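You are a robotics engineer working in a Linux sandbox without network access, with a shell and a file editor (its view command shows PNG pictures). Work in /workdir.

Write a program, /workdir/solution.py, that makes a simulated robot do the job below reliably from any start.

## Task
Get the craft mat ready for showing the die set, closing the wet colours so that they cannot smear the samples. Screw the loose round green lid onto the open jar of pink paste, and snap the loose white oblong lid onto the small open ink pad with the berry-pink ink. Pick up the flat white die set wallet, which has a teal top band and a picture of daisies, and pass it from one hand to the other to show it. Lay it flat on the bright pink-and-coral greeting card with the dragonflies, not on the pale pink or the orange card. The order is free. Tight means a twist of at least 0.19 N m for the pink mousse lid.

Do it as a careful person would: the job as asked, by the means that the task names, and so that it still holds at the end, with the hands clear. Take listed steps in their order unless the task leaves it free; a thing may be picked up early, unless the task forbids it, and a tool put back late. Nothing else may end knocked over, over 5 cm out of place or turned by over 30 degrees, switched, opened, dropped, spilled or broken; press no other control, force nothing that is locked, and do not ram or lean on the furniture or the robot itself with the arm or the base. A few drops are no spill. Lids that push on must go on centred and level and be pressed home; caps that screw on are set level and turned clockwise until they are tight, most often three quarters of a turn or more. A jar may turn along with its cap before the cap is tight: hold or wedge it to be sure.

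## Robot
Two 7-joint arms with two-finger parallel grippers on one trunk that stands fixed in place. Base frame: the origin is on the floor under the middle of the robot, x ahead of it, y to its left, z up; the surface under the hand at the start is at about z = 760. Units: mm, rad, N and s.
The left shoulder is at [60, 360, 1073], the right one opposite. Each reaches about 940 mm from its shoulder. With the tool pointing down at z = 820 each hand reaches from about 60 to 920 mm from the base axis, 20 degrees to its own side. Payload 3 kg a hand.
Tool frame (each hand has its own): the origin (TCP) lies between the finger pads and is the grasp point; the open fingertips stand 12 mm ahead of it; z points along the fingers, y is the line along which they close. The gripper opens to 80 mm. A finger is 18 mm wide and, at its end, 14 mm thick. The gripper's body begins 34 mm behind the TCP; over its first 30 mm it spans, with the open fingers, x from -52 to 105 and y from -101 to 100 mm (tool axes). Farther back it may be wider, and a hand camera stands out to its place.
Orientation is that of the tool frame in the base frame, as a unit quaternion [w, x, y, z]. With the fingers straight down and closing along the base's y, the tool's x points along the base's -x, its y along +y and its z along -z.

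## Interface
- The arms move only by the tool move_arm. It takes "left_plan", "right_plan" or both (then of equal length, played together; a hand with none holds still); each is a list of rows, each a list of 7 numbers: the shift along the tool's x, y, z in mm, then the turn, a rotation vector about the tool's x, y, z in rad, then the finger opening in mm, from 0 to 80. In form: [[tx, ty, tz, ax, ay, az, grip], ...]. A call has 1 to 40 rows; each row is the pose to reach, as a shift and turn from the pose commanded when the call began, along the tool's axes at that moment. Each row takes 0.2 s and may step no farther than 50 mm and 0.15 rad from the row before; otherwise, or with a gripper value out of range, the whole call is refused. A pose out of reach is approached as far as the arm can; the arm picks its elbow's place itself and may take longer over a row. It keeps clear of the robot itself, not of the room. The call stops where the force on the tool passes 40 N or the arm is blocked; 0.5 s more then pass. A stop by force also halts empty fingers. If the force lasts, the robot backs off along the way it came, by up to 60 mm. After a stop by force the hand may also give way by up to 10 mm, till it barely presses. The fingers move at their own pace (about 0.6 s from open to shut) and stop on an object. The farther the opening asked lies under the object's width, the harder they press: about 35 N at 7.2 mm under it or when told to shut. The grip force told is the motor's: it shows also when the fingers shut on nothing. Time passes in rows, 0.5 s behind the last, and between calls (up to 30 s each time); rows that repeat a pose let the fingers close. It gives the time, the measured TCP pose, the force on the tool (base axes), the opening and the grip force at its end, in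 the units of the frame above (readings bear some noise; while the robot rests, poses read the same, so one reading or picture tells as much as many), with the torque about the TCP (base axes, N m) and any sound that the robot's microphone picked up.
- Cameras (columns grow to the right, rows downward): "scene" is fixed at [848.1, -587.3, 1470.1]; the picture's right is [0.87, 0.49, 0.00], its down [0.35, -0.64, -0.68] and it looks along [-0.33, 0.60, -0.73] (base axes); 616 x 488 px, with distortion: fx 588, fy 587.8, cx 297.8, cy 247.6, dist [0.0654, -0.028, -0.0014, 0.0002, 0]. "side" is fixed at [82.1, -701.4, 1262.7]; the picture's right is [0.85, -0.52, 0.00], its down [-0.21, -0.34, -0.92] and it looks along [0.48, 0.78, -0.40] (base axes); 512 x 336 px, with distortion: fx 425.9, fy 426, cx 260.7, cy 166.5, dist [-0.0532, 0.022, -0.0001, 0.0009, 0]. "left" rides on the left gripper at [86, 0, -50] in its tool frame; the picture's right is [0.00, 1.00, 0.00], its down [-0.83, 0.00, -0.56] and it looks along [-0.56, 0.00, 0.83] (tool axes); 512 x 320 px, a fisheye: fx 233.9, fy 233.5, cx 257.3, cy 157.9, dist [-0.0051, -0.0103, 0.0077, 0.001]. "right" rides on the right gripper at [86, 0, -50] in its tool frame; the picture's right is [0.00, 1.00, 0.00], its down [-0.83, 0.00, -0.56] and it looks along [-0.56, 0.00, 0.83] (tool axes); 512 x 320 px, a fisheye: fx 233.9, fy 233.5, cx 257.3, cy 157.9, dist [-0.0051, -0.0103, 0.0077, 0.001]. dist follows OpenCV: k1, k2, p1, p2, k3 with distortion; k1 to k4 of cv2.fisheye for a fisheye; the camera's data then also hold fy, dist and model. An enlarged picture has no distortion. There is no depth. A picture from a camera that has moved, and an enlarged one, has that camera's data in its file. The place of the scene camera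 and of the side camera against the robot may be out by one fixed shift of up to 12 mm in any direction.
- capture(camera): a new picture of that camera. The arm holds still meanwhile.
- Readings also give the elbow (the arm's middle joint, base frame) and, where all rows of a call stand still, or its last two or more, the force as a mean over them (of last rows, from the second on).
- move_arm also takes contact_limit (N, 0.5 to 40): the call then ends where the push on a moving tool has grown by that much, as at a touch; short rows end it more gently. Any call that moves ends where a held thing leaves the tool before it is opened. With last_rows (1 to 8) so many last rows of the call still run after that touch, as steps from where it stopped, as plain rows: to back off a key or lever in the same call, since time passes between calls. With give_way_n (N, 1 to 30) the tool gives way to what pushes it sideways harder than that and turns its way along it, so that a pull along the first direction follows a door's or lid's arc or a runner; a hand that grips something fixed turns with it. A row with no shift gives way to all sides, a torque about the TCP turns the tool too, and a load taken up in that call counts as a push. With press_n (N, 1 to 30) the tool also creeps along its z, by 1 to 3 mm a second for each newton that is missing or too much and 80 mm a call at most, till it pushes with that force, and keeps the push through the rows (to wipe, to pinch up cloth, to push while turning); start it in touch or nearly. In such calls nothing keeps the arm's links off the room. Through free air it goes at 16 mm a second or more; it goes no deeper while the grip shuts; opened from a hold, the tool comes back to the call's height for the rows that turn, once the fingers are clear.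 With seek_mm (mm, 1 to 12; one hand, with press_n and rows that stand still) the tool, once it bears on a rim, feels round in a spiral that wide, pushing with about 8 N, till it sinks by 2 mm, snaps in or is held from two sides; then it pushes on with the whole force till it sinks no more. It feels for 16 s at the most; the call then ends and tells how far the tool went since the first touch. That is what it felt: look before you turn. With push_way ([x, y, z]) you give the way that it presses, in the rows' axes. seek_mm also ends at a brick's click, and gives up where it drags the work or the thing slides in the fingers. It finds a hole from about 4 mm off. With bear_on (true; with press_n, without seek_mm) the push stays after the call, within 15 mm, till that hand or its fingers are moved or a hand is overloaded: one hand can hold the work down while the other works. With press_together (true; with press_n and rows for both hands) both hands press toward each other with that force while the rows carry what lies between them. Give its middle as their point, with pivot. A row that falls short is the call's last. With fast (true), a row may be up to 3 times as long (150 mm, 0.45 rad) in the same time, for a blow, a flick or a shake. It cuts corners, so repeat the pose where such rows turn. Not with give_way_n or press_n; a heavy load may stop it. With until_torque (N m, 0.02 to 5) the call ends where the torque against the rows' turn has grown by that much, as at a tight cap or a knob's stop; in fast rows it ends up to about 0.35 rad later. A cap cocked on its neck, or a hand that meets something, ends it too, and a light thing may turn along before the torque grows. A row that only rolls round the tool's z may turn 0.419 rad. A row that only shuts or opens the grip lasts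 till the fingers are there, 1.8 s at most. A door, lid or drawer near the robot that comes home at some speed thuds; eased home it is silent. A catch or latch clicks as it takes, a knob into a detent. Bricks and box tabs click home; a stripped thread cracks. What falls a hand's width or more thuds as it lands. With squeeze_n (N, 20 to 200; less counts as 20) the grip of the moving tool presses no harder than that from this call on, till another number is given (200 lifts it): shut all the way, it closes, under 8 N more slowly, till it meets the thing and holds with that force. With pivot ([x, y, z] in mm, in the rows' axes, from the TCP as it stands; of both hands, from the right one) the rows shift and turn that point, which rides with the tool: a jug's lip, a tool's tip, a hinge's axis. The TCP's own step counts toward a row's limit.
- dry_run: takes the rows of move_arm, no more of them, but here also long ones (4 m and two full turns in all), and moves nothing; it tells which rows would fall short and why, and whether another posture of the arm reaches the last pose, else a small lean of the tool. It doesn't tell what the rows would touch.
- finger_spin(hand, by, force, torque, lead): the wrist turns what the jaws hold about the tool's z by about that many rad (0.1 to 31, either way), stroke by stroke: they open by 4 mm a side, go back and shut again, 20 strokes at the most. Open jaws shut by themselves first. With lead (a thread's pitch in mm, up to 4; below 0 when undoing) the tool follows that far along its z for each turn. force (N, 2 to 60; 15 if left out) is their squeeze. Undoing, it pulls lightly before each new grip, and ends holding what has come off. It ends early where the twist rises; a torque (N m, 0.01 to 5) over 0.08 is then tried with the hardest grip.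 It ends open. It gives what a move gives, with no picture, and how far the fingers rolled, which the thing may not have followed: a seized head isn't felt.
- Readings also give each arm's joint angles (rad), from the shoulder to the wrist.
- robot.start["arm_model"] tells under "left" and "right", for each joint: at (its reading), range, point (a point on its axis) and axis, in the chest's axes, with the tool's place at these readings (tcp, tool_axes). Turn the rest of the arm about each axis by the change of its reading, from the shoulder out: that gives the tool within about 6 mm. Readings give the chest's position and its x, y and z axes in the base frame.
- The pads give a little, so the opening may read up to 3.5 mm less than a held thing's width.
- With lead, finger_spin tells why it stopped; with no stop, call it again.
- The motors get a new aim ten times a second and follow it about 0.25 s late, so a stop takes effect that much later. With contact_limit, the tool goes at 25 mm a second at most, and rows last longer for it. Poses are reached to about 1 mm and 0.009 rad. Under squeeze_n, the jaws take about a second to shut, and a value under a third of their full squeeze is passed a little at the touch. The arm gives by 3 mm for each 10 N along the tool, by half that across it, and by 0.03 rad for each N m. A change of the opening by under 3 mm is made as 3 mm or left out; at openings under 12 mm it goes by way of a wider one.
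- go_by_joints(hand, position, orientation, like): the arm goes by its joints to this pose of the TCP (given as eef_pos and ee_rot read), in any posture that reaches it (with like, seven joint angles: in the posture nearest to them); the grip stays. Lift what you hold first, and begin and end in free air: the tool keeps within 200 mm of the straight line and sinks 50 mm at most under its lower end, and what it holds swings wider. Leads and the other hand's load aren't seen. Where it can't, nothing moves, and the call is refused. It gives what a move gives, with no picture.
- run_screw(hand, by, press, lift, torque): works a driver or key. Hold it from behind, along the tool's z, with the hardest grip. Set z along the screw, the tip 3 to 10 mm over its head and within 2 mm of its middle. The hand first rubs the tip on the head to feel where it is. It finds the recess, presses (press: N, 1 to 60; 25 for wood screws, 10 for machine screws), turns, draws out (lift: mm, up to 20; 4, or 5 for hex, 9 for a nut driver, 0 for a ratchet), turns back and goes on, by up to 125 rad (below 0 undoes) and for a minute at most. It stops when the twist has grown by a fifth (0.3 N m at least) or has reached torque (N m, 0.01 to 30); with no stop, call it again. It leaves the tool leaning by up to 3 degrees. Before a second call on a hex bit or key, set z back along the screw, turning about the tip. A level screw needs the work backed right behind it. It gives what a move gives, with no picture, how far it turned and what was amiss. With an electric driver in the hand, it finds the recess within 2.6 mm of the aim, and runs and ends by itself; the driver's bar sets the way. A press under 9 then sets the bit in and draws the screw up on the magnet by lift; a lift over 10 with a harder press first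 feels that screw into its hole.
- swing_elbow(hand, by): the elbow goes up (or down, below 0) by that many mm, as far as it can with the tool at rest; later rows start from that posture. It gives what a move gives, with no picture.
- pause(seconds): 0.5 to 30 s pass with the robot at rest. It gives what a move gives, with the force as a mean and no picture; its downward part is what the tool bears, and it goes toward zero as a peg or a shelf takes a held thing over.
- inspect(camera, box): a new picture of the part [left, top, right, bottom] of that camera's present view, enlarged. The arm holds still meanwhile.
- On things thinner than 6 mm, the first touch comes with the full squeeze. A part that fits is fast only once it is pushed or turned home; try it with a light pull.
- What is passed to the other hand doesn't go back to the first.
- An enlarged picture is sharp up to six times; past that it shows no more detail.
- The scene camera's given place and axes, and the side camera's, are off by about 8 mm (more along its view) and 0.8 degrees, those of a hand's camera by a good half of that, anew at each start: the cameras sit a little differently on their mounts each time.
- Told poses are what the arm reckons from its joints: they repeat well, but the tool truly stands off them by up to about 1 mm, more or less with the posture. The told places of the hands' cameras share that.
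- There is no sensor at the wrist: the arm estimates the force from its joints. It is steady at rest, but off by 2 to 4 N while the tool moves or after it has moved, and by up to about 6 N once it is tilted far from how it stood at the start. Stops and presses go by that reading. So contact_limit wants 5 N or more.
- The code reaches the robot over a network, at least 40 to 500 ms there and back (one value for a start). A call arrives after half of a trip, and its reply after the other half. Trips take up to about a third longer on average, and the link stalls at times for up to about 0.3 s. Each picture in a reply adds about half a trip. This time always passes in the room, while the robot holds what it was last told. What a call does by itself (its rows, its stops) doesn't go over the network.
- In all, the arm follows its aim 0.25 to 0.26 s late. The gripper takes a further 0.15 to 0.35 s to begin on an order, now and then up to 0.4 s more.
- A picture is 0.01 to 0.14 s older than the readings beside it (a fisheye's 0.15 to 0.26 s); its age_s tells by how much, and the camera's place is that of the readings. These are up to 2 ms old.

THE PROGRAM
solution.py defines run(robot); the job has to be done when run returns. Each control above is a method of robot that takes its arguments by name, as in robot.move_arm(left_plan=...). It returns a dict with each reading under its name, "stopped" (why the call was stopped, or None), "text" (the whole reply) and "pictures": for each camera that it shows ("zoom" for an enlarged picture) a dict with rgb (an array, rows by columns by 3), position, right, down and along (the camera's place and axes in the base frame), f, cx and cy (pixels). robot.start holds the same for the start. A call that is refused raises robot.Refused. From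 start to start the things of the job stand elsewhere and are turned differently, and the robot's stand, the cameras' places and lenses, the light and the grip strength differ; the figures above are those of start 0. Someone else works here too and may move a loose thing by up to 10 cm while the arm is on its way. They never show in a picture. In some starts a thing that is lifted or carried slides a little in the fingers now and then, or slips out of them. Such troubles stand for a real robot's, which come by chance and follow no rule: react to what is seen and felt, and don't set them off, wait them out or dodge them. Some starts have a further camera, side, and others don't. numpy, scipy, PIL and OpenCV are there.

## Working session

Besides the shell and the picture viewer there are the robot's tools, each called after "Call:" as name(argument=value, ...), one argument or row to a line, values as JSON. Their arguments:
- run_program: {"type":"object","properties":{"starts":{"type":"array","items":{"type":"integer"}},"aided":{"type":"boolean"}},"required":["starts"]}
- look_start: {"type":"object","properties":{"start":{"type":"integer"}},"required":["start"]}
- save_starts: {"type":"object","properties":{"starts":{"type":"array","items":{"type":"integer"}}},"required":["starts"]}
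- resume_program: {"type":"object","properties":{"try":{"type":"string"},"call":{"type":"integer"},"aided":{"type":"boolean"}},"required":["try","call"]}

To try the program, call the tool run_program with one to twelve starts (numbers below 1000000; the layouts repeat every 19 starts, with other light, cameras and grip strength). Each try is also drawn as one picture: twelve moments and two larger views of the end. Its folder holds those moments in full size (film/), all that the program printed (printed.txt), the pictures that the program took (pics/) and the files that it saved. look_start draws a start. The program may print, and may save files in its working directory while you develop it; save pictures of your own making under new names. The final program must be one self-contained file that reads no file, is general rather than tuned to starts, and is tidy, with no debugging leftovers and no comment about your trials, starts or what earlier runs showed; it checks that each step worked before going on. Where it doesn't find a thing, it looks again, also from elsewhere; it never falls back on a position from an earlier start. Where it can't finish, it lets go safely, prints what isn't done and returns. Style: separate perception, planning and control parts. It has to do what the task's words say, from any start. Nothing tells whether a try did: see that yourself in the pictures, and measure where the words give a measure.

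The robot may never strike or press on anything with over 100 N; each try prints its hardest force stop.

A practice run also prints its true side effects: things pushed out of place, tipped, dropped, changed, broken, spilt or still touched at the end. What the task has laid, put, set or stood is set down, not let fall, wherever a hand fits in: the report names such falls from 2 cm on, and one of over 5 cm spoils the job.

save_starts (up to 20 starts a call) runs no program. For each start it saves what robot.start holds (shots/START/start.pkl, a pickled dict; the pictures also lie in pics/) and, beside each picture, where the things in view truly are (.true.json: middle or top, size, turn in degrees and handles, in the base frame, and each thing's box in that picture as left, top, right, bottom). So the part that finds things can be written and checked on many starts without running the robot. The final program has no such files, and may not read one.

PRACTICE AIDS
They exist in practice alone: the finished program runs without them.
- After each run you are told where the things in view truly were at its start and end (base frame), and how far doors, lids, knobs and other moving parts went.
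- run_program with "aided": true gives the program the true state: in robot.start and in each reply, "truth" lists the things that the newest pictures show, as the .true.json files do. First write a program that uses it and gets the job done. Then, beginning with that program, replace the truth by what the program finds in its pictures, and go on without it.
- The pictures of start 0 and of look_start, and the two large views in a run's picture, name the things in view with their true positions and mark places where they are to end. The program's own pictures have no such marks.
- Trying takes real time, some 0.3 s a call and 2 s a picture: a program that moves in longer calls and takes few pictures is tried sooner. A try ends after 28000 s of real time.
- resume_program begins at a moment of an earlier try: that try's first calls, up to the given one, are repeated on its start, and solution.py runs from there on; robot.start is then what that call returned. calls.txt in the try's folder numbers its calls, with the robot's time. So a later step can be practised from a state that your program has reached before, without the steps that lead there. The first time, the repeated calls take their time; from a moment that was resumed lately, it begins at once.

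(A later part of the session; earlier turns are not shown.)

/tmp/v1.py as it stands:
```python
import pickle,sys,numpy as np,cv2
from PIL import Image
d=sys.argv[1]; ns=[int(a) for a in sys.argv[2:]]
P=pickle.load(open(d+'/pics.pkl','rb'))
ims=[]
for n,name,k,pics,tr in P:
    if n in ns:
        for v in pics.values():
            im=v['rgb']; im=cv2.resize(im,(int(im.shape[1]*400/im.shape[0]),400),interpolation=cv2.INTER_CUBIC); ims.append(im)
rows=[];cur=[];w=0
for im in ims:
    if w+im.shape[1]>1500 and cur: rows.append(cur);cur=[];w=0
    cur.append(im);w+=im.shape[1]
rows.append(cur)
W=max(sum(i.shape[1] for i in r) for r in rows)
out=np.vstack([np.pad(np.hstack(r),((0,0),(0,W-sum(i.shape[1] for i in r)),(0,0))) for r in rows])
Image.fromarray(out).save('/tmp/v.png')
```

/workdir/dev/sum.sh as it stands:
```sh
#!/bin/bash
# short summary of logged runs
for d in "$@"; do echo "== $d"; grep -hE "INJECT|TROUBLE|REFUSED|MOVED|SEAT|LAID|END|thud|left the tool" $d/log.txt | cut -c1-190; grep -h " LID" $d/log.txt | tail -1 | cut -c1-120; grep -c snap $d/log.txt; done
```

Call:
run_program(
  starts=[225,227,230,231,304,306,317],
  aided=true,
)

```text
start 225: the program ran to its end; ended at 426 s after 230 calls; force stops 2, the hardest at 44 N; side effects: none; picture: runs/026_start225/film.png
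truly, at the start (base frame, mm): pink mousse jar middle [785.0, -106.0, 784.0], turned 30.0 degrees; pink dye ink pad middle [539.0, -107.0, 773.0], turned -66.0 degrees; die set wallet middle [362.0, 180.0, 848.0], turned -90.0 degrees; dragonfly greeting card middle [646.0, 149.0, 769.0], turned -85.0 degrees; yellow blending tool middle [510.0, -255.0, 796.0], turned -90.0 degrees; pink blending tool middle [580.0, -255.0, 796.0], turned -90.0 degrees; coral dye pad lid middle [556.0, -144.0, 778.0], turned -66.0 degrees; coral dye ink pad middle [556.0, -144.0, 773.0], turned -66.0 degrees; white blending tool middle [650.0, -252.0, 796.0], turned -90.0 degrees; yellow pigment pad lid middle [669.0, -118.0, 815.0], turned -119.0 degrees; flower folder flap middle [639.0, 304.0, 774.0], turned to -0.0 degrees (shut 0.0, open 178.0); flower embossing folder middle [639.0, 304.0, 772.0], turned -68.0 degrees; leaf folder flap middle [607.0, 339.0, 769.0], turned to -0.0 degrees (shut 0.0, open 178.0); leaf embossing folder middle [607.0, 339.0, 767.0], turned -59.0 degrees; yellow pigment ink pad middle [669.0, -118.0, 809.0], turned -119.0 degrees; wooden stamp middle [550.0, -340.0, 772.0], turned -96.0 degrees
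truly, at the end (base frame, mm): pink mousse jar middle [787.0, -104.0, 784.0], turned 29.0 degrees; pink dye ink pad middle [539.0, -107.0, 773.0], turned -66.0 degrees; die set wallet middle [362.0, 180.0, 848.0], turned -90.0 degrees; dragonfly greeting card middle [646.0, 149.0, 769.0], turned -85.0 degrees; pink mousse lid middle [787.0, -104.0, 802.0], turned 70.0 degrees; yellow pigment pad lid middle [669.0, -118.0, 815.0], turned -119.0 degrees; yellow pigment ink pad middle [669.0, -118.0, 809.0], turned -119.0 degrees; red pigment pad lid middle [670.0, -116.0, 797.0], turned -114.0 degrees; red pigment ink pad middle [670.0, -116.0, 791.0], turned -114.0 degrees; green pigment pad lid middle [668.0, -113.0, 779.0], turned -112.0 degrees; green pigment ink pad middle [668.0, -113.0, 773.0], turned -112.0 degrees; glue stick middle [865.0, -245.0, 808.0], turned -90.0 degrees; blue card offcut middle [895.0, -135.0, 760.0], turned -16.0 degrees; white blending tool middle [650.0, -252.0, 796.0], turned -90.0 degrees; pale pink greeting card front middle [696.0, 44.0, 771.0], turned to -0.0 degrees (shut 0.0, open 178.0); pale pink greeting card middle [696.0, 44.0, 770.0], turned -104.0 degrees
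truly, parts that move: flower folder flap turns from 0 (shut) to 178 (open) degrees: -0 at the start, -0 to -0 on the way, -0 at the end; leaf folder flap turns from 0 (shut) to 178 (open) degrees: -0 at the start, -0 to -0 on the way, -0 at the end; dragonfly greeting card front turns from 0 (shut) to 178 (open) degrees: -0 at the start, -0 to -0 on the way, -0 at the end; die wallet cover turns from 0 (shut) to 178 (open) degrees: -0 at the start, -0 to -0 on the way, -0 at the end; punch lever turns from 0 (shut) to 15 (open) degrees: -0 at the start, -0 to -0 on the way, -0 at the end; white card blank front turns from 0 (shut) to 178 (open) degrees: 2.4 at the start, 2.4 to 2.4 on the way, 2.4 at the end; pale pink greeting card front turns from 0 (shut) to 178 (open) degrees: -0 at the start, -0 to -0 on the way, -0 at the end; orange card flap turns from 0 (shut) to 178 (open) degrees: -0 at the start, -0 to -0 on the way, -0 at the end
Not done: screwing the lid tight on the jar (the right arm cannot reach its goal).

start 227: the program ran to its end; ended at 731 s after 400 calls; force stops 1, the hardest at 40 N; side effects: none; picture: runs/026_start227/film.png
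truly, at the start (base frame, mm): pink mousse jar middle [843.0, -102.0, 784.0], turned -45.0 degrees; pink dye ink pad middle [589.0, -107.0, 773.0], turned -66.0 degrees; die set wallet middle [412.0, 180.0, 848.0], turned -90.0 degrees; dragonfly greeting card middle [696.0, 149.0, 769.0], turned -85.0 degrees; die wallet cover middle [412.0, 180.0, 850.0], turned to -0.0 degrees (shut 0.0, open 178.0); wooden card rack middle [440.0, 180.0, 803.0], turned -90.0 degrees; yellow blending tool middle [560.0, -255.0, 796.0], turned -90.0 degrees; coral dye pad lid middle [606.0, -144.0, 778.0], turned -66.0 degrees; pink blending tool middle [630.0, -255.0, 796.0], turned -90.0 degrees; coral dye ink pad middle [606.0, -144.0, 773.0], turned -66.0 degrees; yellow pigment pad lid middle [719.0, -118.0, 815.0], turned -119.0 degrees; yellow pigment ink pad middle [719.0, -118.0, 809.0], turned -119.0 degrees; white blending tool middle [700.0, -252.0, 796.0], turned -90.0 degrees; red pigment pad lid middle [720.0, -116.0, 797.0], turned -114.0 degrees; red pigment ink pad middle [720.0, -116.0, 791.0], turned -114.0 degrees; leaf folder flap middle [657.0, 339.0, 769.0], turned to -0.0 degrees (shut 0.0, open 178.0)
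truly, at the end (base frame, mm): pink mousse jar middle [844.0, -102.0, 784.0], turned -45.0 degrees; pink dye ink pad middle [589.0, -107.0, 773.0], turned -66.0 degrees; die set wallet middle [412.0, 180.0, 848.0], turned -90.0 degrees; dragonfly greeting card middle [696.0, 149.0, 769.0], turned -85.0 degrees; die wallet cover middle [412.0, 180.0, 850.0], turned to -0.0 degrees (shut 0.0, open 178.0); wooden stamp middle [535.0, -355.0, 772.0], turned -82.0 degrees; yellow blending tool middle [560.0, -255.0, 796.0], turned -90.0 degrees; wooden stamp middle [600.0, -340.0, 772.0], turned -96.0 degrees; wooden card rack middle [440.0, 180.0, 803.0], turned -90.0 degrees; cream card panel middle [595.0, -485.0, 760.0], turned -87.0 degrees; peach card blank front middle [610.0, 565.0, 764.0], turned to 2.4 degrees (shut 0.0, open 178.0); pink blending tool middle [630.0, -255.0, 796.0], turned -90.0 degrees; peach card blank middle [610.0, 565.0, 760.0], turned -92.0 degrees; leaf folder flap middle [657.0, 339.0, 769.0], turned to -0.0 degrees (shut 0.0, open 178.0); leaf embossing folder middle [657.0, 339.0, 767.0], turned -59.0 degrees; blue cleaning cloth middle [358.0, -692.0, 761.0], its own corners [[251.0, -595.0, 761.0], [259.0, -793.0, 761.0], [458.0, -785.0, 761.0], [450.0, -588.0, 761.0]], 100% lying open
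truly, parts that move: die wallet cover turns from 0 (shut) to 178 (open) degrees: -0 at the start, -0 to -0 on the way, -0 at the end; leaf folder flap turns from 0 (shut) to 178 (open) degrees: -0 at the start, -0 to -0 on the way, -0 at the end; flower folder flap turns from 0 (shut) to 178 (open) degrees: -0 at the start, -0 to -0 on the way, -0 at the end; dragonfly greeting card front turns from 0 (shut) to 178 (open) degrees: -0 at the start, -0 to -0 on the way, -0 at the end; orange card flap turns from 0 (shut) to 178 (open) degrees: -0 at the start, -0 to -0 on the way, -0 at the end; white card blank front turns from 0 (shut) to 178 (open) degrees: 2.4 at the start, 2.4 to 2.4 on the way, 2.4 at the end; pale pink greeting card front turns from 0 (shut) to 178 (open) degrees: -0 at the start, -0 to -0 on the way, -0 at the end; peach card blank front turns from 0 (shut) to 178 (open) degrees: 2.4 at the start, 2.4 to 2.4 on the way, 2.4 at the end
Not done: screwing the lid tight on the jar (the right arm stopped in row 1 (right hand): the force on the tool passed its limit at 40 N (the readings are from after the stop); the commanded pose is now the measured one).

start 230: the program ran to its end; ended at 158 s after 101 calls; force stops 0; side effects: none; picture: runs/026_start230/film.png
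truly, at the start (base frame, mm): pink mousse jar middle [783.0, -204.0, 784.0], turned -113.0 degrees; pink dye ink pad middle [539.0, -157.0, 773.0], turned -66.0 degrees; die set wallet middle [362.0, 130.0, 848.0], turned -90.0 degrees; dragonfly greeting card middle [646.0, 99.0, 769.0], turned -85.0 degrees; pink blending tool middle [580.0, -305.0, 796.0], turned -90.0 degrees; wooden stamp middle [550.0, -390.0, 772.0], turned -96.0 degrees; punch lever middle [699.0, -390.0, 807.0], turned to -0.0 degrees (shut 0.0, open 15.0); yellow blending tool middle [510.0, -305.0, 796.0], turned -90.0 degrees; white blending tool middle [650.0, -302.0, 796.0], turned -90.0 degrees; wooden stamp middle [485.0, -405.0, 772.0], turned -82.0 degrees; flower punch middle [700.0, -390.0, 778.0], turned -90.0 degrees; die wallet cover middle [362.0, 130.0, 850.0], turned to -0.0 degrees (shut 0.0, open 178.0); cream card panel middle [545.0, -535.0, 760.0], turned -87.0 degrees; pencil middle [685.0, -520.0, 764.0], turned -86.0 degrees; flower folder flap middle [639.0, 254.0, 774.0], turned to -0.0 degrees (shut 0.0, open 178.0); coral dye pad lid middle [556.0, -194.0, 778.0], turned -66.0 degrees
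truly, at the end (base frame, mm): pink mousse jar middle [783.0, -204.0, 784.0], turned -113.0 degrees; pink dye ink pad middle [540.0, -157.0, 773.0], turned -66.0 degrees; die set wallet middle [362.0, 130.0, 848.0], turned -90.0 degrees; dragonfly greeting card middle [646.0, 99.0, 769.0], turned -85.0 degrees; wooden stamp middle [485.0, -405.0, 772.0], turned -82.0 degrees; yellow blending tool middle [510.0, -305.0, 796.0], turned -90.0 degrees; wooden stamp middle [550.0, -390.0, 772.0], turned -96.0 degrees; pink blending tool middle [580.0, -305.0, 796.0], turned -90.0 degrees; peach card blank front middle [560.0, 515.0, 764.0], turned to 2.4 degrees (shut 0.0, open 178.0); peach card blank middle [560.0, 515.0, 760.0], turned -92.0 degrees; cream card panel middle [545.0, -535.0, 760.0], turned -87.0 degrees; die wallet cover middle [362.0, 130.0, 850.0], turned to -0.0 degrees (shut 0.0, open 178.0); leaf folder flap middle [607.0, 289.0, 769.0], turned to -0.0 degrees (shut 0.0, open 178.0); leaf embossing folder middle [607.0, 289.0, 767.0], turned -59.0 degrees; white blending tool middle [650.0, -302.0, 796.0], turned -90.0 degrees; coral dye pad lid middle [556.0, -194.0, 778.0], turned -66.0 degrees
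truly, parts that move: punch lever turns from 0 (shut) to 15 (open) degrees: -0 at the start, -0 to -0 on the way, -0 at the end; die wallet cover turns from 0 (shut) to 178 (open) degrees: -0 at the start, -0 to -0 on the way, -0 at the end; flower folder flap turns from 0 (shut) to 178 (open) degrees: -0 at the start, -0 to -0 on the way, -0 at the end; leaf folder flap turns from 0 (shut) to 178 (open) degrees: -0 at the start, -0 to -0 on the way, -0 at the end; dragonfly greeting card front turns from 0 (shut) to 178 (open) degrees: -0 at the start, -0 to -0 on the way, -0 at the end; pale pink greeting card front turns from 0 (shut) to 178 (open) degrees: -0 at the start, -0 to -0 on the way, -0 at the end; orange card flap turns from 0 (shut) to 178 (open) degrees: -0 at the start, -0 to -0 on the way, -0 at the end; peach card blank front turns from 0 (shut) to 178 (open) degrees: 2.4 at the start, 2.4 to 2.4 on the way, 2.4 at the end

start 231: the program ran to its end; ended at 460 s after 306 calls; force stops 0; side effects: none; picture: runs/026_start231/film.png
truly, at the start (base frame, mm): pink mousse jar middle [771.0, -224.0, 784.0], turned 90.0 degrees; pink dye ink pad middle [539.0, -157.0, 773.0], turned -66.0 degrees; die set wallet middle [362.0, 130.0, 848.0], turned -90.0 degrees; dragonfly greeting card middle [646.0, 99.0, 769.0], turned -85.0 degrees; yellow blending tool middle [510.0, -305.0, 796.0], turned -90.0 degrees; pink blending tool middle [580.0, -305.0, 796.0], turned -90.0 degrees; wooden stamp middle [550.0, -390.0, 772.0], turned -96.0 degrees; wooden stamp middle [485.0, -405.0, 772.0], turned -82.0 degrees; white blending tool middle [650.0, -302.0, 796.0], turned -90.0 degrees; coral dye pad lid middle [556.0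, -194.0, 778.0], turned -66.0 degrees; flower folder flap middle [639.0, 254.0, 774.0], turned to -0.0 degrees (shut 0.0, open 178.0); coral dye ink pad middle [556.0, -194.0, 773.0], turned -66.0 degrees; flower embossing folder middle [639.0, 254.0, 772.0], turned -68.0 degrees; die wallet cover middle [362.0, 130.0, 850.0], turned to -0.0 degrees (shut 0.0, open 178.0); leaf folder flap middle [607.0, 289.0, 769.0], turned to -0.0 degrees (shut 0.0, open 178.0); leaf embossing folder middle [607.0, 289.0, 767.0], turned -59.0 degrees
truly, at the end (base frame, mm): pink mousse jar middle [771.0, -225.0, 784.0], turned 48.0 degrees; pink dye ink pad middle [544.0, -154.0, 773.0], turned -66.0 degrees; die set wallet middle [646.0, 92.0, 775.0], turned -86.0 degrees; dragonfly greeting card middle [646.0, 99.0, 770.0], turned -85.0 degrees; wooden stamp middle [485.0, -405.0, 772.0], turned -82.0 degrees; yellow blending tool middle [510.0, -305.0, 796.0], turned -90.0 degrees; wooden stamp middle [550.0, -390.0, 772.0], turned -96.0 degrees; pink blending tool middle [580.0, -305.0, 796.0], turned -90.0 degrees; peach card blank front middle [560.0, 515.0, 764.0], turned to 2.4 degrees (shut 0.0, open 178.0); peach card blank middle [560.0, 515.0, 760.0], turned -92.0 degrees; cream card panel middle [545.0, -535.0, 760.0], turned -87.0 degrees; leaf folder flap middle [607.0, 289.0, 769.0], turned to -0.0 degrees (shut 0.0, open 178.0); leaf embossing folder middle [607.0, 289.0, 767.0], turned -59.0 degrees; white blending tool middle [650.0, -302.0, 796.0], turned -90.0 degrees; coral dye pad lid middle [556.0, -194.0, 778.0], turned -66.0 degrees; punch lever middle [699.0, -390.0, 807.0], turned to -0.0 degrees (shut 0.0, open 15.0)
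truly, parts that move: flower folder flap turns from 0 (shut) to 178 (open) degrees: -0 at the start, -0 to -0 on the way, -0 at the end; die wallet cover turns from 0 (shut) to 178 (open) degrees: -0 at the start, -0.1 to -0 on the way, -0 at the end; leaf folder flap turns from 0 (shut) to 178 (open) degrees: -0 at the start, -0 to -0 on the way, -0 at the end; dragonfly greeting card front turns from 0 (shut) to 178 (open) degrees: -0 at the start, -0 to -0 on the way, -0 at the end; pale pink greeting card front turns from 0 (shut) to 178 (open) degrees: -0 at the start, -0 to -0 on the way, -0 at the end; orange card flap turns from 0 (shut) to 178 (open) degrees: -0 at the start, -0 to -0 on the way, -0 at the end; peach card blank front turns from 0 (shut) to 178 (open) degrees: 2.4 at the start, 2.4 to 2.4 on the way, 2.4 at the end; punch lever turns from 0 (shut) to 15 (open) degrees: -0 at the start, -0 to -0 on the way, -0 at the end

start 304: the program ran to its end; ended at 348 s after 224 calls; force stops 0; side effects: none; picture: runs/026_start304/film.png
truly, at the start (base frame, mm): pink mousse jar middle [786.0, -202.0, 784.0], turned 152.0 degrees; pink dye ink pad middle [539.0, -157.0, 773.0], turned -66.0 degrees; die set wallet middle [362.0, 130.0, 848.0], turned -90.0 degrees; dragonfly greeting card middle [646.0, 99.0, 769.0], turned -85.0 degrees; pink blending tool middle [580.0, -305.0, 796.0], turned -90.0 degrees; white blending tool middle [650.0, -302.0, 796.0], turned -90.0 degrees; yellow blending tool middle [510.0, -305.0, 796.0], turned -90.0 degrees; punch lever middle [699.0, -390.0, 807.0], turned to -0.0 degrees (shut 0.0, open 15.0); wooden stamp middle [550.0, -390.0, 772.0], turned -96.0 degrees; yellow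 pigment pad lid middle [669.0, -168.0, 815.0], turned -119.0 degrees; yellow pigment ink pad middle [669.0, -168.0, 809.0], turned -119.0 degrees; coral dye pad lid middle [556.0, -194.0, 778.0], turned -66.0 degrees; red pigment pad lid middle [670.0, -166.0, 797.0], turned -114.0 degrees; coral dye ink pad middle [556.0, -194.0, 773.0], turned -66.0 degrees; flower punch middle [700.0, -390.0, 778.0], turned -90.0 degrees; red pigment ink pad middle [670.0, -166.0, 791.0], turned -114.0 degrees
truly, at the end (base frame, mm): pink mousse jar middle [787.0, -202.0, 784.0], turned 109.0 degrees; pink dye ink pad middle [539.0, -157.0, 773.0], turned -66.0 degrees; die set wallet middle [645.0, 93.0, 775.0], turned -85.0 degrees; dragonfly greeting card middle [646.0, 99.0, 770.0], turned -85.0 degrees; wooden stamp middle [485.0, -405.0, 772.0], turned -82.0 degrees; yellow blending tool middle [510.0, -305.0, 796.0], turned -90.0 degrees; wooden stamp middle [550.0, -390.0, 772.0], turned -96.0 degrees; pink blending tool middle [580.0, -305.0, 796.0], turned -90.0 degrees; peach card blank front middle [560.0, 515.0, 764.0], turned to 2.4 degrees (shut 0.0, open 178.0); peach card blank middle [560.0, 515.0, 760.0], turned -92.0 degrees; cream card panel middle [545.0, -535.0, 760.0], turned -87.0 degrees; leaf folder flap middle [607.0, 289.0, 769.0], turned to -0.0 degrees (shut 0.0, open 178.0); leaf embossing folder middle [607.0, 289.0, 767.0], turned -59.0 degrees; white blending tool middle [650.0, -302.0, 796.0], turned -90.0 degrees; coral dye pad lid middle [556.0, -194.0, 778.0], turned -66.0 degrees; punch lever middle [699.0, -390.0, 807.0], turned to -0.0 degrees (shut 0.0, open 15.0)
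truly, parts that move: punch lever turns from 0 (shut) to 15 (open) degrees: -0 at the start, -0 to -0 on the way, -0 at the end; die wallet cover turns from 0 (shut) to 178 (open) degrees: -0 at the start, -0 to -0 on the way, -0 at the end; dragonfly greeting card front turns from 0 (shut) to 178 (open) degrees: -0 at the start, -0 to -0 on the way, -0 at the end; orange card flap turns from 0 (shut) to 178 (open) degrees: -0 at the start, -0 to -0 on the way, -0 at the end; flower folder flap turns from 0 (shut) to 178 (open) degrees: -0 at the start, -0 to -0 on the way, -0 at the end; pale pink greeting card front turns from 0 (shut) to 178 (open) degrees: -0 at the start, -0 to -0 on the way, -0 at the end; leaf folder flap turns from 0 (shut) to 178 (open) degrees: -0 at the start, -0 to -0 on the way, -0 at the end; peach card blank front turns from 0 (shut) to 178 (open) degrees: 2.4 at the start, 2.4 to 2.4 on the way, 2.4 at the end

start 306: the program ran to its end; ended at 397 s after 227 calls; force stops 0; side effects: none; picture: runs/026_start306/film.png
truly, at the start (base frame, mm): pink mousse jar middle [783.0, -204.0, 784.0], turned -113.0 degrees; pink dye ink pad middle [539.0, -157.0, 773.0], turned -66.0 degrees; die set wallet middle [362.0, 130.0, 848.0], turned -90.0 degrees; dragonfly greeting card middle [646.0, 99.0, 769.0], turned -85.0 degrees; yellow blending tool middle [510.0, -305.0, 796.0], turned -90.0 degrees; pink blending tool middle [580.0, -305.0, 796.0], turned -90.0 degrees; coral dye pad lid middle [556.0, -194.0, 778.0], turned -66.0 degrees; coral dye ink pad middle [556.0, -194.0, 773.0], turned -66.0 degrees; white blending tool middle [650.0, -302.0, 796.0], turned -90.0 degrees; yellow pigment pad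 lid middle [669.0, -168.0, 815.0], turned -119.0 degrees; yellow pigment ink pad middle [669.0, -168.0, 809.0], turned -119.0 degrees; wooden stamp middle [550.0, -390.0, 772.0], turned -96.0 degrees; red pigment pad lid middle [670.0, -166.0, 797.0], turned -114.0 degrees; red pigment ink pad middle [670.0, -166.0, 791.0], turned -114.0 degrees; wooden stamp middle [485.0, -405.0, 772.0], turned -82.0 degrees; green pigment pad lid middle [668.0, -163.0, 779.0], turned -112.0 degrees
truly, at the end (base frame, mm): pink mousse jar middle [783.0, -202.0, 784.0], turned -140.0 degrees; pink dye ink pad middle [540.0, -155.0, 773.0], turned -66.0 degrees; die set wallet middle [645.0, 93.0, 775.0], turned -85.0 degrees; dragonfly greeting card middle [646.0, 99.0, 770.0], turned -85.0 degrees; wooden stamp middle [485.0, -405.0, 772.0], turned -82.0 degrees; yellow blending tool middle [510.0, -305.0, 796.0], turned -90.0 degrees; wooden stamp middle [550.0, -390.0, 772.0], turned -96.0 degrees; pink blending tool middle [580.0, -305.0, 796.0], turned -90.0 degrees; peach card blank front middle [560.0, 515.0, 764.0], turned to 2.4 degrees (shut 0.0, open 178.0); peach card blank middle [560.0, 515.0, 760.0], turned -92.0 degrees; cream card panel middle [545.0, -535.0, 760.0], turned -87.0 degrees; leaf folder flap middle [607.0, 289.0, 769.0], turned to -0.0 degrees (shut 0.0, open 178.0); leaf embossing folder middle [607.0, 289.0, 767.0], turned -59.0 degrees; white blending tool middle [650.0, -302.0, 796.0], turned -90.0 degrees; coral dye pad lid middle [556.0, -194.0, 778.0], turned -66.0 degrees; punch lever middle [699.0, -390.0, 807.0], turned to -0.0 degrees (shut 0.0, open 15.0)
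truly, parts that move: die wallet cover turns from 0 (shut) to 178 (open) degrees: -0 at the start, -0.1 to -0 on the way, -0 at the end; dragonfly greeting card front turns from 0 (shut) to 178 (open) degrees: -0 at the start, -0 to -0 on the way, -0 at the end; flower folder flap turns from 0 (shut) to 178 (open) degrees: -0 at the start, -0 to -0 on the way, -0 at the end; leaf folder flap turns from 0 (shut) to 178 (open) degrees: -0 at the start, -0 to -0 on the way, -0 at the end; punch lever turns from 0 (shut) to 15 (open) degrees: -0 at the start, -0 to -0 on the way, -0 at the end; pale pink greeting card front turns from 0 (shut) to 178 (open) degrees: -0 at the start, -0 to -0 on the way, -0 at the end; orange card flap turns from 0 (shut) to 178 (open) degrees: -0 at the start, -0 to -0 on the way, -0 at the end; peach card blank front turns from 0 (shut) to 178 (open) degrees: 2.4 at the start, 2.4 to 2.4 on the way, 2.4 at the end

start 317: the program ran to its end; ended at 377 s after 214 calls; force stops 0; side effects: none; picture: runs/026_start317/film.png
truly, at the start (base frame, mm): pink mousse jar middle [782.0, -194.0, 784.0], turned -141.0 degrees; pink dye ink pad middle [539.0, -157.0, 773.0], turned -66.0 degrees; die set wallet middle [362.0, 130.0, 848.0], turned -90.0 degrees; dragonfly greeting card middle [646.0, 99.0, 769.0], turned -85.0 degrees; yellow blending tool middle [510.0, -305.0, 796.0], turned -90.0 degrees; pink blending tool middle [580.0, -305.0, 796.0], turned -90.0 degrees; flower folder flap middle [639.0, 254.0, 774.0], turned to -0.0 degrees (shut 0.0, open 178.0); wooden stamp middle [550.0, -390.0, 772.0], turned -96.0 degrees; flower embossing folder middle [639.0, 254.0, 772.0], turned -68.0 degrees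; white blending tool middle [650.0, -302.0, 796.0], turned -90.0 degrees; wooden stamp middle [485.0, -405.0, 772.0], turned -82.0 degrees; flower folder sleeve middle [669.0, 266.0, 773.0], turned -68.0 degrees; leaf folder flap middle [607.0, 289.0, 769.0], turned to -0.0 degrees (shut 0.0, open 178.0); punch lever middle [699.0, -390.0, 807.0], turned to -0.0 degrees (shut 0.0, open 15.0); leaf embossing folder middle [607.0, 289.0, 767.0], turned -59.0 degrees; dragonfly greeting card front middle [646.0, 99.0, 771.0], turned to -0.0 degrees (shut 0.0, open 178.0)
truly, at the end (base frame, mm): pink mousse jar middle [782.0, -192.0, 784.0], turned -169.0 degrees; pink dye ink pad middle [539.0, -156.0, 773.0], turned -66.0 degrees; die set wallet middle [646.0, 94.0, 775.0], turned -86.0 degrees; dragonfly greeting card middle [646.0, 99.0, 770.0], turned -84.0 degrees; wooden stamp middle [485.0, -405.0, 772.0], turned -82.0 degrees; yellow blending tool middle [510.0, -305.0, 796.0], turned -90.0 degrees; wooden stamp middle [550.0, -390.0, 772.0], turned -96.0 degrees; pink blending tool middle [580.0, -305.0, 796.0], turned -90.0 degrees; peach card blank front middle [560.0, 515.0, 764.0], turned to 2.4 degrees (shut 0.0, open 178.0); peach card blank middle [560.0, 515.0, 760.0], turned -92.0 degrees; cream card panel middle [545.0, -535.0, 760.0], turned -87.0 degrees; leaf folder flap middle [607.0, 289.0, 769.0], turned to -0.0 degrees (shut 0.0, open 178.0); leaf embossing folder middle [607.0, 289.0, 767.0], turned -59.0 degrees; white blending tool middle [650.0, -302.0, 796.0], turned -90.0 degrees; coral dye pad lid middle [556.0, -194.0, 778.0], turned -66.0 degrees; punch lever middle [699.0, -390.0, 807.0], turned to -0.0 degrees (shut 0.0, open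 15.0)
truly, parts that move: flower folder flap turns from 0 (shut) to 178 (open) degrees: -0 at the start, -0 to -0 on the way, -0 at the end; leaf folder flap turns from 0 (shut) to 178 (open) degrees: -0 at the start, -0 to -0 on the way, -0 at the end; punch lever turns from 0 (shut) to 15 (open) degrees: -0 at the start, -0 to -0 on the way, -0 at the end; dragonfly greeting card front turns from 0 (shut) to 178 (open) degrees: -0 at the start, -0 to -0 on the way, -0 at the end; die wallet cover turns from 0 (shut) to 178 (open) degrees: -0 at the start, -0.1 to -0 on the way, -0 at the end; pale pink greeting card front turns from 0 (shut) to 178 (open) degrees: -0 at the start, -0 to -0 on the way, -0 at the end; orange card flap turns from 0 (shut) to 178 (open) degrees: -0 at the start, -0 to -0 on the way, -0 at the end; peach card blank front turns from 0 (shut) to 178 (open) degrees: 2.4 at the start, 2.4 to 2.4 on the way, 2.4 at the end
```

```bash
cd /workdir; bash dev/sum.sh runs/026_start{231,304,306,317}; awk '$1>=76 && $1<=96' runs/026_start225/log.txt | cut -c1-200; echo;  awk '$1>=88 && $1<=125' runs/026_start227/log.txt | cut -c1-200; grep " LID" runs/026_start227/log.txt | cut -c1-100 | head -12
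```

```text
== runs/026_start231
 24   30.7 INJECT shift PAD_LID <[ 460.1 -239.2  770.6] yaw 29.8 tilt 0.0>
 24   30.7 INJECT shift JAR_LID <[ 359.9 -129.5  774.9] yaw -0.1 tilt 0.0>
 24   30.7 INJECT shift INK_PAD <[479.6 -86.1 774.7] yaw -0.7 tilt 0.0>
 24   30.7 INJECT shift JAR <[ 741.4 -313.1  797.2] yaw -0.0 tilt 0.0>
 24   30.7 INJECT shift WALLET <[384.4 100.1 849.9] yaw 5.0 tilt 0.0>
 24   30.7 INJECT shift CARD <[595.8 178.  771.3] yaw 25.2 tilt 0.0>
 27   53.7 MOVED white lid <[ 460.1 -239.2  770.6] yaw 29.8 tilt 0.0> None
 45   78.2 MOVED open ink pad <[479.6 -86.1 774.7] yaw -0.7 tilt 0.0> None
 68  105.8 SEAT white lid [5.06 2.7  5.64] 0.20052485890235197
 73  112.3 MOVED green lid <[ 359.9 -129.5  774.9] yaw -0.1 tilt 0.0> <[399.7 -50.9 773.8] yaw 0.0 tilt 0.2>
 87  129.7 MOVED open jar <[ 741.4 -313.1  797.2] yaw -0.0 tilt 0.0> None
 98  146.5 MOVED open jar <[ 770.5 -221.   798.2] yaw -0.1 tilt 0.0> <[ 770.9 -224.   801.9] yaw -0.7 tilt 0.0>
115  160.1 SEAT green lid [-0.03  0.18  6.58] 0.1487115755159728
234  344.6 TROUBLE show_wallet the wallet has moved
305  457.5 LAID <[646.7  91.3 777.9] yaw 5.0 tilt 1.5> <[646.1  99.4 773.8] yaw -174.9 tilt 0.0>
306  460.2 END 410
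227  333.0 LID [0.2  0.97 3.57] sunk 3.0 twist 0.23
1
== runs/026_start304
 51   77.8 SEAT white lid [ 0.   -0.1   5.58] 0.1647222740824931
 75  107.5 SEAT green lid [ 0.25 -0.12  6.87] 0.38900598968859945
223  344.9 LAID <[644.6  93.3 778. ] yaw 6.2 tilt 2.2> <[646.3  99.3 774.5] yaw 5.5 tilt 0.0>
224  347.6 END 331
183  272.8 LID [ 0.99 -0.13  3.38] sunk 3.5 twist 0.23
1
== runs/026_start306
 51   89.7 SEAT white lid [-0.17  1.01  6.03] 0.11056313738734092
 60  101.6 SEAT white lid [1.12 1.69 5.92] 0.021441223372110175
 84  136.1 SEAT green lid [ 0.34 -0.46  7.03] 0.14053600159205681
226  393.1 LAID <[645.1  94.3 777.3] yaw 5.6 tilt 2.1> <[644.5  99.5 772.7] yaw 5.3 tilt 0.0>
227  396.4 END 346
186  314.8 LID [-0.61  2.08  3.9 ] sunk 3.1 twist 0.2
1
== runs/026_start317
 50   87.3 SEAT white lid [-0.    0.86  5.87] 0.15960010269275088
 74  121.5 SEAT green lid [-0.14  0.6   6.33] 0.18152463539097144
213  373.4 LAID <[647.5  95.2 777.3] yaw 5.3 tilt 1.9> <[645.6 100.7 773.6] yaw 5.4 tilt 0.0>
214  376.6 END 335
173  293.4 LID [-0.44  1.93  3.38] sunk 2.9 twist 0.19
1
 76  168.1   find green lid 0.83 <[ 743.4 -143.8  800.5] yaw 0.0 tilt 0.0>
 77  172.9     . r <[ 742.  -139.   889.8] yaw 120.1 tilt 155.0> miss 0.6 0.004 w 79.6 0.1 F [1.8 0.2 2.4] q [0.2 0.8 0.  1.3 0.4 1.2 1.1]   
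 78  174.2     . r <[ 741.5 -138.9  850.5] yaw 120.1 tilt 155.0> miss 1.0 0.002 w 79.6 0.1 F [-0.4  0.4  3.6] q [0.2 0.9 0.  1.3 0.5 1.1 1. ]   
 79  174.2   find green lid 0.52 <[ 746.1 -141.3  797.1] yaw -0.7 tilt 0.0>
 79  174.2 MOVED green lid <[ 745.1 -142.3  797.1] yaw -0.7 tilt 0.0> None
 80  176.4     . r <[ 749.9 -153.4  885.7] yaw 120.0 tilt 155.1> miss 0.1 0.001 w 79.6 0.1 F [-0.3 -0.8  2. ] q [ 0.2  0.8 -0.   1.3  0.4  1.2  1. ]   
 81  178.2     . r <[ 750.  -154.4 1010.2] yaw 120.0 tilt 155.1> miss 0.9 0.001 w 79.6 0.1 F [-0.2  1.   1.7] q [ 0.2  0.7 -0.   1.2  0.4  1.4  1.1]   
 82  182.1     . r <[ 721.  -208.8 1010. ] yaw -110.0 tilt 179.9> miss 0.2 0.002 w 79.6 0.1 F [ 0.4 -0.2  0.5] q [ 0.1  0.5  0.1  1.6 -0.1  1.1 -1. ] joints  
 84  185.3     . r <[ 707.4 -148.9 1009.8] yaw -170.0 tilt 170.1> miss 0.5 0.002 w 79.6 0.2 F [ 0.4 -0.1  1.7] q [0.3 0.6 0.  1.4 0.  1.4 0.1] joints  
 85  185.3   find green lid 0.82 <[ 744.1 -143.3  800.5] yaw 0.0 tilt 0.0>
 86  189.9     . r <[ 745.9 -152.6  889.7] yaw 119.9 tilt 154.8> miss 0.6 0.004 w 79.6 0.1 F [-1.6 -0.1  2.9] q [ 0.2  0.8 -0.   1.3  0.5  1.2  1. ]   
 87  191.1     . r <[ 745.7 -151.9  850.4] yaw 120.0 tilt 154.8> miss 0.3 0.003 w 79.6 0.1 F [ 0.2 -0.1  3. ] q [ 0.2  0.9 -0.   1.3  0.5  1.2  1. ]   
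 88  191.1   find green lid 0.57 <[ 745.8 -141.3  798.1] yaw -1.0 tilt 0.0>
 89  191.1   measure green lid 0.99 <[ 744.9 -144.8  796.6] yaw -5.7 tilt 35.1> | true [747.0, -142.0, 791.0] -84.0 35 [759.0, 824.0]
 89  191.1 MOVED green lid <[ 744.7 -142.2  798.1] yaw -1.0 tilt 0.0> <[ 744.9 -144.8  796.6] yaw -5.7 tilt 35.1>
 90  193.5     . r <[ 745.7 -152.6  889.9] yaw 119.9 tilt 154.9> miss 0.4 0.004 w 79.6 0.0 F [-1.2 -2.3  1.3] q [ 0.2  0.8 -0.   1.3  0.5  1.2  1. ]   
 91  196.8     . r <[ 752.9 -134.3  890.3] yaw -162.2 tilt 162.8> miss 0.6 0.004 w 79.6 0.2 F [-0.7  0.4  1.7] q [ 0.1  0.7  0.2  1.5  0.2  0.8 -0.2]   
 92  198.1     . r <[ 753.1 -133.9  849.1] yaw -162.4 tilt 162.6> miss 0.5 0.003 w 79.6 0.1 F [-1.2  0.1  3.7] q [ 0.1  0.8  0.2  1.5  0.2  0.8 -0.2]   
 93  198.1   find green lid 0.95 <[ 743.4 -143.8  796.4] yaw -5.7 tilt 35.1>
 94  198.1   measure green lid 0.99 <[ 743.9 -144.   797.1] yaw -5.7 tilt 34.9> | true [747.0, -142.0, 791.0] -84.0 35 [759.0, 824.0]
 95  200.5     . r <[ 743.4 -145.5  829.5] yaw -162.4 tilt 162.9> miss 0.8 0.006 w 79.6 0.0 F [1.  1.  2.9] q [ 0.1  0.8  0.2  1.6  0.2  0.7 -0.3]   
 96  203.6     . r <[ 743.  -145.2  799.3] yaw -162.3 tilt 163.0> miss 0.3 0.006 w 79.6 0.1 F [ 0.3 -0.4  4.4] q [ 0.1  0.9  0.2  1.6  0.2  0.7 -0.3] contact_limit=6  

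 88  174.4     . r <[ 752.3 -162.3 1009.6] yaw -170.1 tilt 170.2> miss 0.6 0.005 w 79.8 0.2 F [-1.2  0.  -1.5] q [0.3 0.8 0.  1.1 0.  1.5 0.1] joints  
 89  174.4   find green lid 0.86 <[ 788.6 -156.2  779.9] yaw 142.3 tilt 40.0>
 90  179.9     . r <[ 788.7 -166.9  890.4] yaw -160.8 tilt 155.3> miss 0.6 0.004 w 79.8 0.0 F [-0.8  0.3 -1.2] q [ 0.   0.9  0.2  1.3  0.3  1.  -0.4]   
 91  181.3     . r <[ 789.1 -166.9  830.2] yaw -161.0 tilt 155.1> miss 0.5 0.002 w 79.8 0.1 F [1.  0.6 0.1] q [ 0.   1.   0.2  1.3  0.3  0.9 -0.4]   
 92  181.3   find green lid 0.33 <[ 789.2 -154.6  779.2] yaw 137.7 tilt 39.3>
 92  181.3 MOVED green lid <[ 789.  -156.1  778.1] yaw 137.7 tilt 39.3> None
 93  183.2     . r <[ 789.5 -184.3  866. ] yaw -161.1 tilt 155.2> miss 0.9 0.004 w 79.8 0.2 F [-0.9 -0.5 -0.7] q [-0.   0.9  0.2  1.3  0.3  0.9 -0.4]   
 94  184.8     . r <[ 790.2 -184.4 1009.7] yaw -161.1 tilt 155.3> miss 0.5 0.003 w 79.8 0.1 F [-0.4  0.5 -1.1] q [-0.   0.7  0.3  1.2  0.3  1.2 -0.3]   
 95  186.8     . r <[ 765.1 -222.7 1009.9] yaw -110.1 tilt 179.6> miss 0.4 0.007 w 79.8 0.1 F [ 0.3  0.2 -1.3] q [ 0.1  0.6  0.1  1.4 -0.   1.2 -1. ] joints  
 97  189.8     . r <[ 752.1 -162.6 1010. ] yaw -170.1 tilt 170.0> miss 0.4 0.003 w 79.8 0.1 F [-0.6  0.7 -1.2] q [ 0.2  0.8  0.   1.1 -0.   1.5  0.1] joints  
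 98  189.8   find green lid 0.85 <[ 789.3 -156.4  780.2] yaw 142.3 tilt 40.0>
 99  195.3     . r <[ 797.3 -146.1  890.7] yaw -161.2 tilt 154.1> miss 0.8 0.004 w 79.8 0.1 F [-0.7  0.6 -0.4] q [ 0.   0.9  0.3  1.2  0.3  1.  -0.3]   
100  196.8     . r <[ 797.2 -146.1  830.4] yaw -161.2 tilt 154.0> miss 0.8 0.005 w 79.8 0.0 F [-0.5  0.2 -0.1] q [ 0.   1.   0.3  1.2  0.3  0.9 -0.4]   
101  196.8   find green lid 0.44 <[ 786.4 -157.6  775.7] yaw -136.8 tilt 40.4>
101  196.8 MOVED green lid <[ 789.1 -156.4  777.9] yaw 138.2 tilt 40.4> None
102  198.7     . r <[ 798.2 -162.9  865.3] yaw -161.2 tilt 154.1> miss 0.6 0.004 w 79.8 0.0 F [ 0.8  0.1 -1.1] q [-0.   0.9  0.3  1.3  0.3  1.  -0.4]   
103  200.3     . r <[ 798.4 -163.4 1009.3] yaw -160.9 tilt 154.1> miss 0.7 0.002 w 79.8 0.1 F [-0.2  1.3 -0.8] q [-0.   0.8  0.3  1.2  0.3  1.2 -0.3]   
104  202.3     . r <[ 764.4 -222.8 1009.7] yaw -109.7 tilt 179.9> miss 0.7 0.006 w 79.8 0.1 F [-1.1  0.5 -0.6] q [ 0.1  0.6  0.1  1.4 -0.   1.2 -1. ] joints  
106  205.2     . r <[ 752.2 -162.4 1009.7] yaw -170.0 tilt 169.8> miss 0.7 0.004 w 79.8 0.1 F [-0.5  0.1 -0.8] q [ 0.2  0.8  0.   1.1 -0.   1.5  0.1] joints  
107  205.2   find green lid 0.86 <[ 789.5 -156.5  779.8] yaw 142.3 tilt 40.0>
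108  210.8     . r <[ 768.1 -161.2  891.2] yaw -161.6 tilt 155.3> miss 1.3 0.006 w 79.8 0.0 F [ 0.  -0.9 -0.3] q [ 0.   0.8  0.3  1.5  0.3  0.9 -0.4]   
109  211.8     . r <[ 768.9 -160.1  889.3] yaw -160.9 tilt 155.4> miss 1.1 0.007 w 79.8 0.0 F [-0.7 -0.4  0.2] q [ 0.   0.8  0.3  1.5  0.3  0.9 -0.4]   
110  213.4     . r <[ 768.6 -160.2  828.3] yaw -160.9 tilt 155.4> miss 1.4 0.007 w 79.8 0.0 F [-0.2  0.1 -0.1] q [ 0.   0.9  0.3  1.4  0.3  0.8 -0.4]   
111  214.4     . r <[ 768.6 -160.8  829.6] yaw -161.5 tilt 154.8> miss 0.2 0.009 w 79.8 0.0 F [ 0.2  0.2 -0.7] q [ 0.   0.9  0.3  1.4  0.3  0.8 -0.4]   
112  214.4   find green lid 0.31 <[ 790.  -153.8  779.8] yaw -50.1 tilt 40.0>
112  214.4 MOVED green lid <[ 789.  -156.   777.8] yaw 137.7 tilt 40.0> None
113  216.3     . r <[ 769.2 -177.4  865.5] yaw -161.5 tilt 154.8> miss 0.5 0.009 w 79.8 0.1 F [-0.4  0.7 -0.5] q [-0.   0.8  0.3  1.5  0.3  0.9 -0.4]   
114  218.0     . r <[ 769.2 -178.8 1009.7] yaw -161.2 tilt 155.1> miss 1.4 0.007 w 79.8 0.1 F [ 0.   0.9 -1.2] q [-0.   0.6  0.3  1.4  0.3  1.1 -0.3]   
115  219.0     . r <[ 769.  -177.2 1010.4] yaw -161.6 tilt 154.9> miss 0.5 0.009 w 79.8 0.1 F [-0.2 -0.3 -0.6] q [-0.   0.6  0.3  1.4  0.3  1.1 -0.3]   
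116  221.0     . r <[ 764.6 -222.7 1009.9] yaw -110.0 tilt 179.8> miss 0.5 0.003 w 79.8 0.0 F [-1.3  0.7 -1.3] q [ 0.1  0.6  0.1  1.4 -0.   1.2 -1. ] joints  
118  224.0     . r <[ 751.5 -162.3 1009.8] yaw -170.1 tilt 170.1> miss 0.4 0.003 w 79.8 0.1 F [ 0.2 -0.9 -1.5] q [ 0.3  0.7  0.   1.1 -0.   1.5  0.1] joints  
119  224.0   find green lid 0.85 <[ 789.2 -156.5  780.5] yaw 142.3 tilt 40.0>
119  224.0 TROUBLE close_jar the green lid cannot be measured
121  230.7     . r <[ 751.6 -162.6 1009.8] yaw -170.0 tilt 170.1> miss 0.2 0.002 w 79.8 0.0 F [ 0.3 -1.  -1.4] q [ 0.3  0.7  0.   1.1 -0.   1.5  0.1]   
123  233.7     . l <[ 400.   419.8 1060. ] yaw -179.9 tilt 179.8> miss 0.2 0.003 w 80.0 0.0 F [ 0.1  0.6 -0.6] q [-0.3 -0.6  0.1  2.7  0.1  1.1 -0.2]   
124  237.3     . r <[ 399.4 -419.8 1060.1] yaw -179.9 tilt 180.0> miss 0.6 0.002 w 79.8 0.0 F [-0.4  0.6 -0.4] q [-0.3 -0.6  0.1  2.7  0.1  1.1 -0.2] joints  
125  239.2     . l <[ 390.   154.8 1080.2] yaw 180.0 tilt 179.8> miss 0.4 0.003 w 80.0 0.0 F [-2.  -0.2 -0.6] q [ 0.  -0.6  0.5  2.5  0.3  1.1  0.3] joints  
```

```bash
cd /workdir; awk '$1>=97 && $1<=122' runs/026_start225/log.txt | cut -c1-180; bash dev/sum.sh runs/026_start227; python3 /tmp/v1.py runs/026_start227 92 98
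```

```text
 97  205.8     . r <[ 743.  -145.3  799.2] yaw -162.3 tilt 163.0> miss 0.4 0.006 w 68.4 19.3 F [ 0.2 -0.5  4.3] q [ 0.1  0.9  0.2  1.6  0.2  0.7 -0.3]   
 98  207.3     . r <[ 743.2 -145.   838.9] yaw -162.4 tilt 163.0> miss 0.3 0.007 w 68.0 19.4 F [-1.3  0.4  1.3] q [ 0.1  0.8  0.2  1.6  0.2  0.7 -0.3]   
 99  208.6     . r <[ 742.7 -144.6  890.3] yaw -162.4 tilt 163.0> miss 0.5 0.007 w 68.0 19.0 F [-0.5  1.3  1.8] q [ 0.1  0.7  0.2  1.6  0.2  0.8 -0.2]   
100  213.6     . r <[ 745.7 -143.6  890.4] yaw 66.3 tilt 153.6> miss 0.4 0.005 w 67.6 18.9 F [-0.1  1.7  3.6] q [ 0.4  0.6 -0.1  1.8  0.7  0.5  1.7]   
101  215.1     . r <[ 745.8 -144.   890. ] yaw 44.4 tilt 155.1> miss 0.5 0.002 w 67.6 19.0 F [-1.9  1.6  2.6] q [ 0.5  0.6 -0.2  1.8  0.8  0.5  2.1]   
102  216.4     . r <[ 745.8 -143.9  865.8] yaw 44.7 tilt 155.1> miss 0.4 0.005 w 67.6 18.5 F [-0.9  3.   2.2] q [ 0.6  0.7 -0.3  1.8  0.9  0.4  2. ]   
103  216.4   find open jar 0.95 <[ 785.2 -106.4  795.9] yaw -0.2 tilt 0.0>
104  216.4   measure open jar 0.9 <[ 785.  -107.1  802.3] yaw 0.1 tilt 0.0> | true [785.0, -106.0, 784.0] 30.0 0 [766.0, 802.0]
105  216.4   find green lid 0.87 <[ 748.5 -142.5  862.8] yaw 40.0 tilt 0.0>
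106  216.4   measure green lid 0.99 <[ 747.  -143.7  861.7] yaw 35.1 tilt 1.0> | true [747.0, -143.0, 855.0] 125.0 1 [847.0, 863.0]
107  220.5     . r <[ 783.9 -107.6  858.5] yaw 44.2 tilt 154.2> miss 0.4 0.004 w 67.6 18.9 F [-1.  -0.8  3. ] q [ 0.6  0.8 -0.3  1.5  0.9  0.5  2.1]   
108  222.0     . r <[ 783.4 -107.7  827.6] yaw 44.3 tilt 154.2> miss 0.6 0.003 w 67.6 19.0 F [0.  2.1 4. ] q [ 0.6  0.9 -0.3  1.5  0.9  0.5  2. ]   
109  225.1     . r <[ 784.1 -107.3  813.4] yaw 44.3 tilt 154.2> miss 5.2 0.003 w 67.6 19.1 F [-0.8  1.   3.1] q [ 0.6  0.9 -0.3  1.5  0.9  0.5  2. ] contact_limit=6 STOP stopped in
109  225.1 TOUCH green lid True [0.37 0.12 0.19]
110  226.9     . r <[ 784.1 -107.3  813.4] yaw 44.3 tilt 154.2> miss 0.0 0.0 w 79.6 0.0 F [-0.9  1.1  2.6] q [ 0.6  0.9 -0.3  1.5  0.9  0.5  2. ]   
111  228.4     . r <[ 783.3 -107.   843.2] yaw 44.3 tilt 154.2> miss 0.9 0.0 w 79.6 0.1 F [0.  2.2 1.6] q [ 0.6  0.9 -0.3  1.5  0.9  0.5  2.1]   
112  229.6     . r <[ 784.  -106.9  859. ] yaw 44.5 tilt 154.8> miss 1.0 0.008 w 79.6 0.0 F [-2.1  1.9  3.1] q [ 0.7  0.9 -0.4  1.5  0.9  0.6  2.1]   
113  229.6   find green lid 0.95 <[ 785.2 -105.7  809.1] yaw 35.1 tilt 0.0>
114  229.6   measure green lid 0.99 <[ 785.2 -106.6  809.1] yaw 35.1 tilt 0.3> | true [785.0, -106.0, 802.0] 125.0 0 [796.0, 809.0]
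114  229.6 SEAT green lid [0.2  0.51 6.76] 0.26366973463403326
115  232.0     . r <[ 784.8 -107.4  858.6] yaw 44.5 tilt 154.8> miss 1.0 0.008 w 79.6 0.0 F [-1.1  1.2  3.1] q [ 0.7  0.9 -0.4  1.5  0.9  0.6  2.1]   
116  232.0   find green lid 0.95 <[ 785.4 -105.2  809.1] yaw 35.1 tilt 0.3>
117  232.0   measure green lid 0.99 <[ 785.2 -106.6  809.1] yaw 35.1 tilt 0.2> | true [785.0, -106.0, 802.0] 125.0 0 [796.0, 809.0]
117  232.0 LID [0.21 0.51 6.74] sunk 0.0 twist 0.0
118  235.3     . r <[ 784.8 -107.4  858.6] yaw 44.5 tilt 154.8> miss 1.0 0.008 w 45.6 0.0 F [-1.1  1.2  3.1] q [ 0.7  0.9 -0.4  1.5  0.9  0.6  2.1]   
119  236.9     . r <[ 785.7 -105.5  827. ] yaw 44.6 tilt 154.8> miss 0.7 0.007 w 45.6 0.1 F [-1.6  1.4  3.7] q [ 0.6  0.9 -0.4  1.5  1.   0.5  2. ]   
120  239.7     . r <[ 787.5 -105.1  823.8] yaw 44.6 tilt 154.1> miss 3.4 0.017 w 45.6 0.1 F [-7.5 -0.4 30.8] q [ 0.6  0.9 -0.4  1.5  1.   0.5  2. ] press_n=30  
121  241.1     . r <[ 789.3 -105.2  824.2] yaw 39.3 tilt 154.3> miss 4.5 0.875 w 45.6 0.0 F [-1.8  2.7  5.9] q [ 0.7  1.  -0.5  1.5  1.1  0.5  2.1] press_n=30 STOP right hand out o
== runs/026_start227
 38   86.3 INJECT drop <[ 756.2 -122.6  889.9] yaw 91.1 tilt 154.8>
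 40   90.2 TROUBLE close_jar the right arm lost it
 74  147.5 MOVED green lid <[ 791.7 -152.   778.8] yaw 136.7 tilt 0.0> None
 83  165.8 MOVED green lid <[ 789.3 -155.5  777.2] yaw 138.9 tilt 40.2> None
 92  181.3 MOVED green lid <[ 789.  -156.1  778.1] yaw 137.7 tilt 39.3> None
101  196.8 MOVED green lid <[ 789.1 -156.4  777.9] yaw 138.2 tilt 40.4> None
112  214.4 MOVED green lid <[ 789.  -156.   777.8] yaw 137.7 tilt 40.0> None
119  224.0 TROUBLE close_jar the green lid cannot be measured
153  284.6 MOVED green lid <[ 791.5 -151.3  778.4] yaw 137.3 tilt 0.0> None
163  304.3 MOVED green lid <[ 789.7 -156.6  777.8] yaw 139.1 tilt 40.2> None
172  319.8 MOVED green lid <[ 789.1 -156.1  778. ] yaw 137.8 tilt 39.6> None
183  337.5 MOVED green lid <[ 788.9 -156.5  777.6] yaw 136.6 tilt 41.3> None
192  354.6 MOVED green lid <[ 789.2 -156.7  777.9] yaw 137.6 tilt 40.5> None
198  363.1 TROUBLE close_jar the green lid cannot be measured
230  422.9 MOVED green lid <[ 791.3 -152.5  778.9] yaw 139.0 tilt 0.0> None
239  441.3 MOVED green lid <[ 788.8 -156.5  778.6] yaw 138.1 tilt 39.8> None
248  456.7 MOVED green lid <[ 789.4 -156.3  777.6] yaw 138.0 tilt 40.2> None
257  472.2 MOVED green lid <[ 789.8 -156.7  777.3] yaw 138.2 tilt 40.1> None
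266  487.8 MOVED green lid <[ 789.  -156.1  777.4] yaw 138.0 tilt 40.6> None
272  496.2 TROUBLE close_jar the green lid cannot be measured
305  556.2 MOVED green lid <[ 792.3 -152.3  778.3] yaw 137.1 tilt 0.0> None
315  575.5 MOVED green lid <[ 789.3 -155.8  777.7] yaw 138.4 tilt 40.2> None
327  593.8 MOVED green lid <[ 789.3 -156.2  777.7] yaw 138.1 tilt 41.2> None
336  609.2 MOVED green lid <[ 789.6 -156.4  777.6] yaw 138.1 tilt 39.6> None
345  625.0 MOVED green lid <[ 788.9 -155.3  777.2] yaw 138.6 tilt 41.5> None
351  633.5 TROUBLE close_jar the green lid cannot be measured
383  696.4 MOVED green lid <[ 791.2 -151.4  779.1] yaw 143.1 tilt 0.0> None
392  717.9 TROUBLE close_jar the right arm stopped in row 1 (right hand): the force on the tool passed its limit at 40 N (the readings are from after the stop); the commanded pose is now the
400  731.1 END 610
2
```

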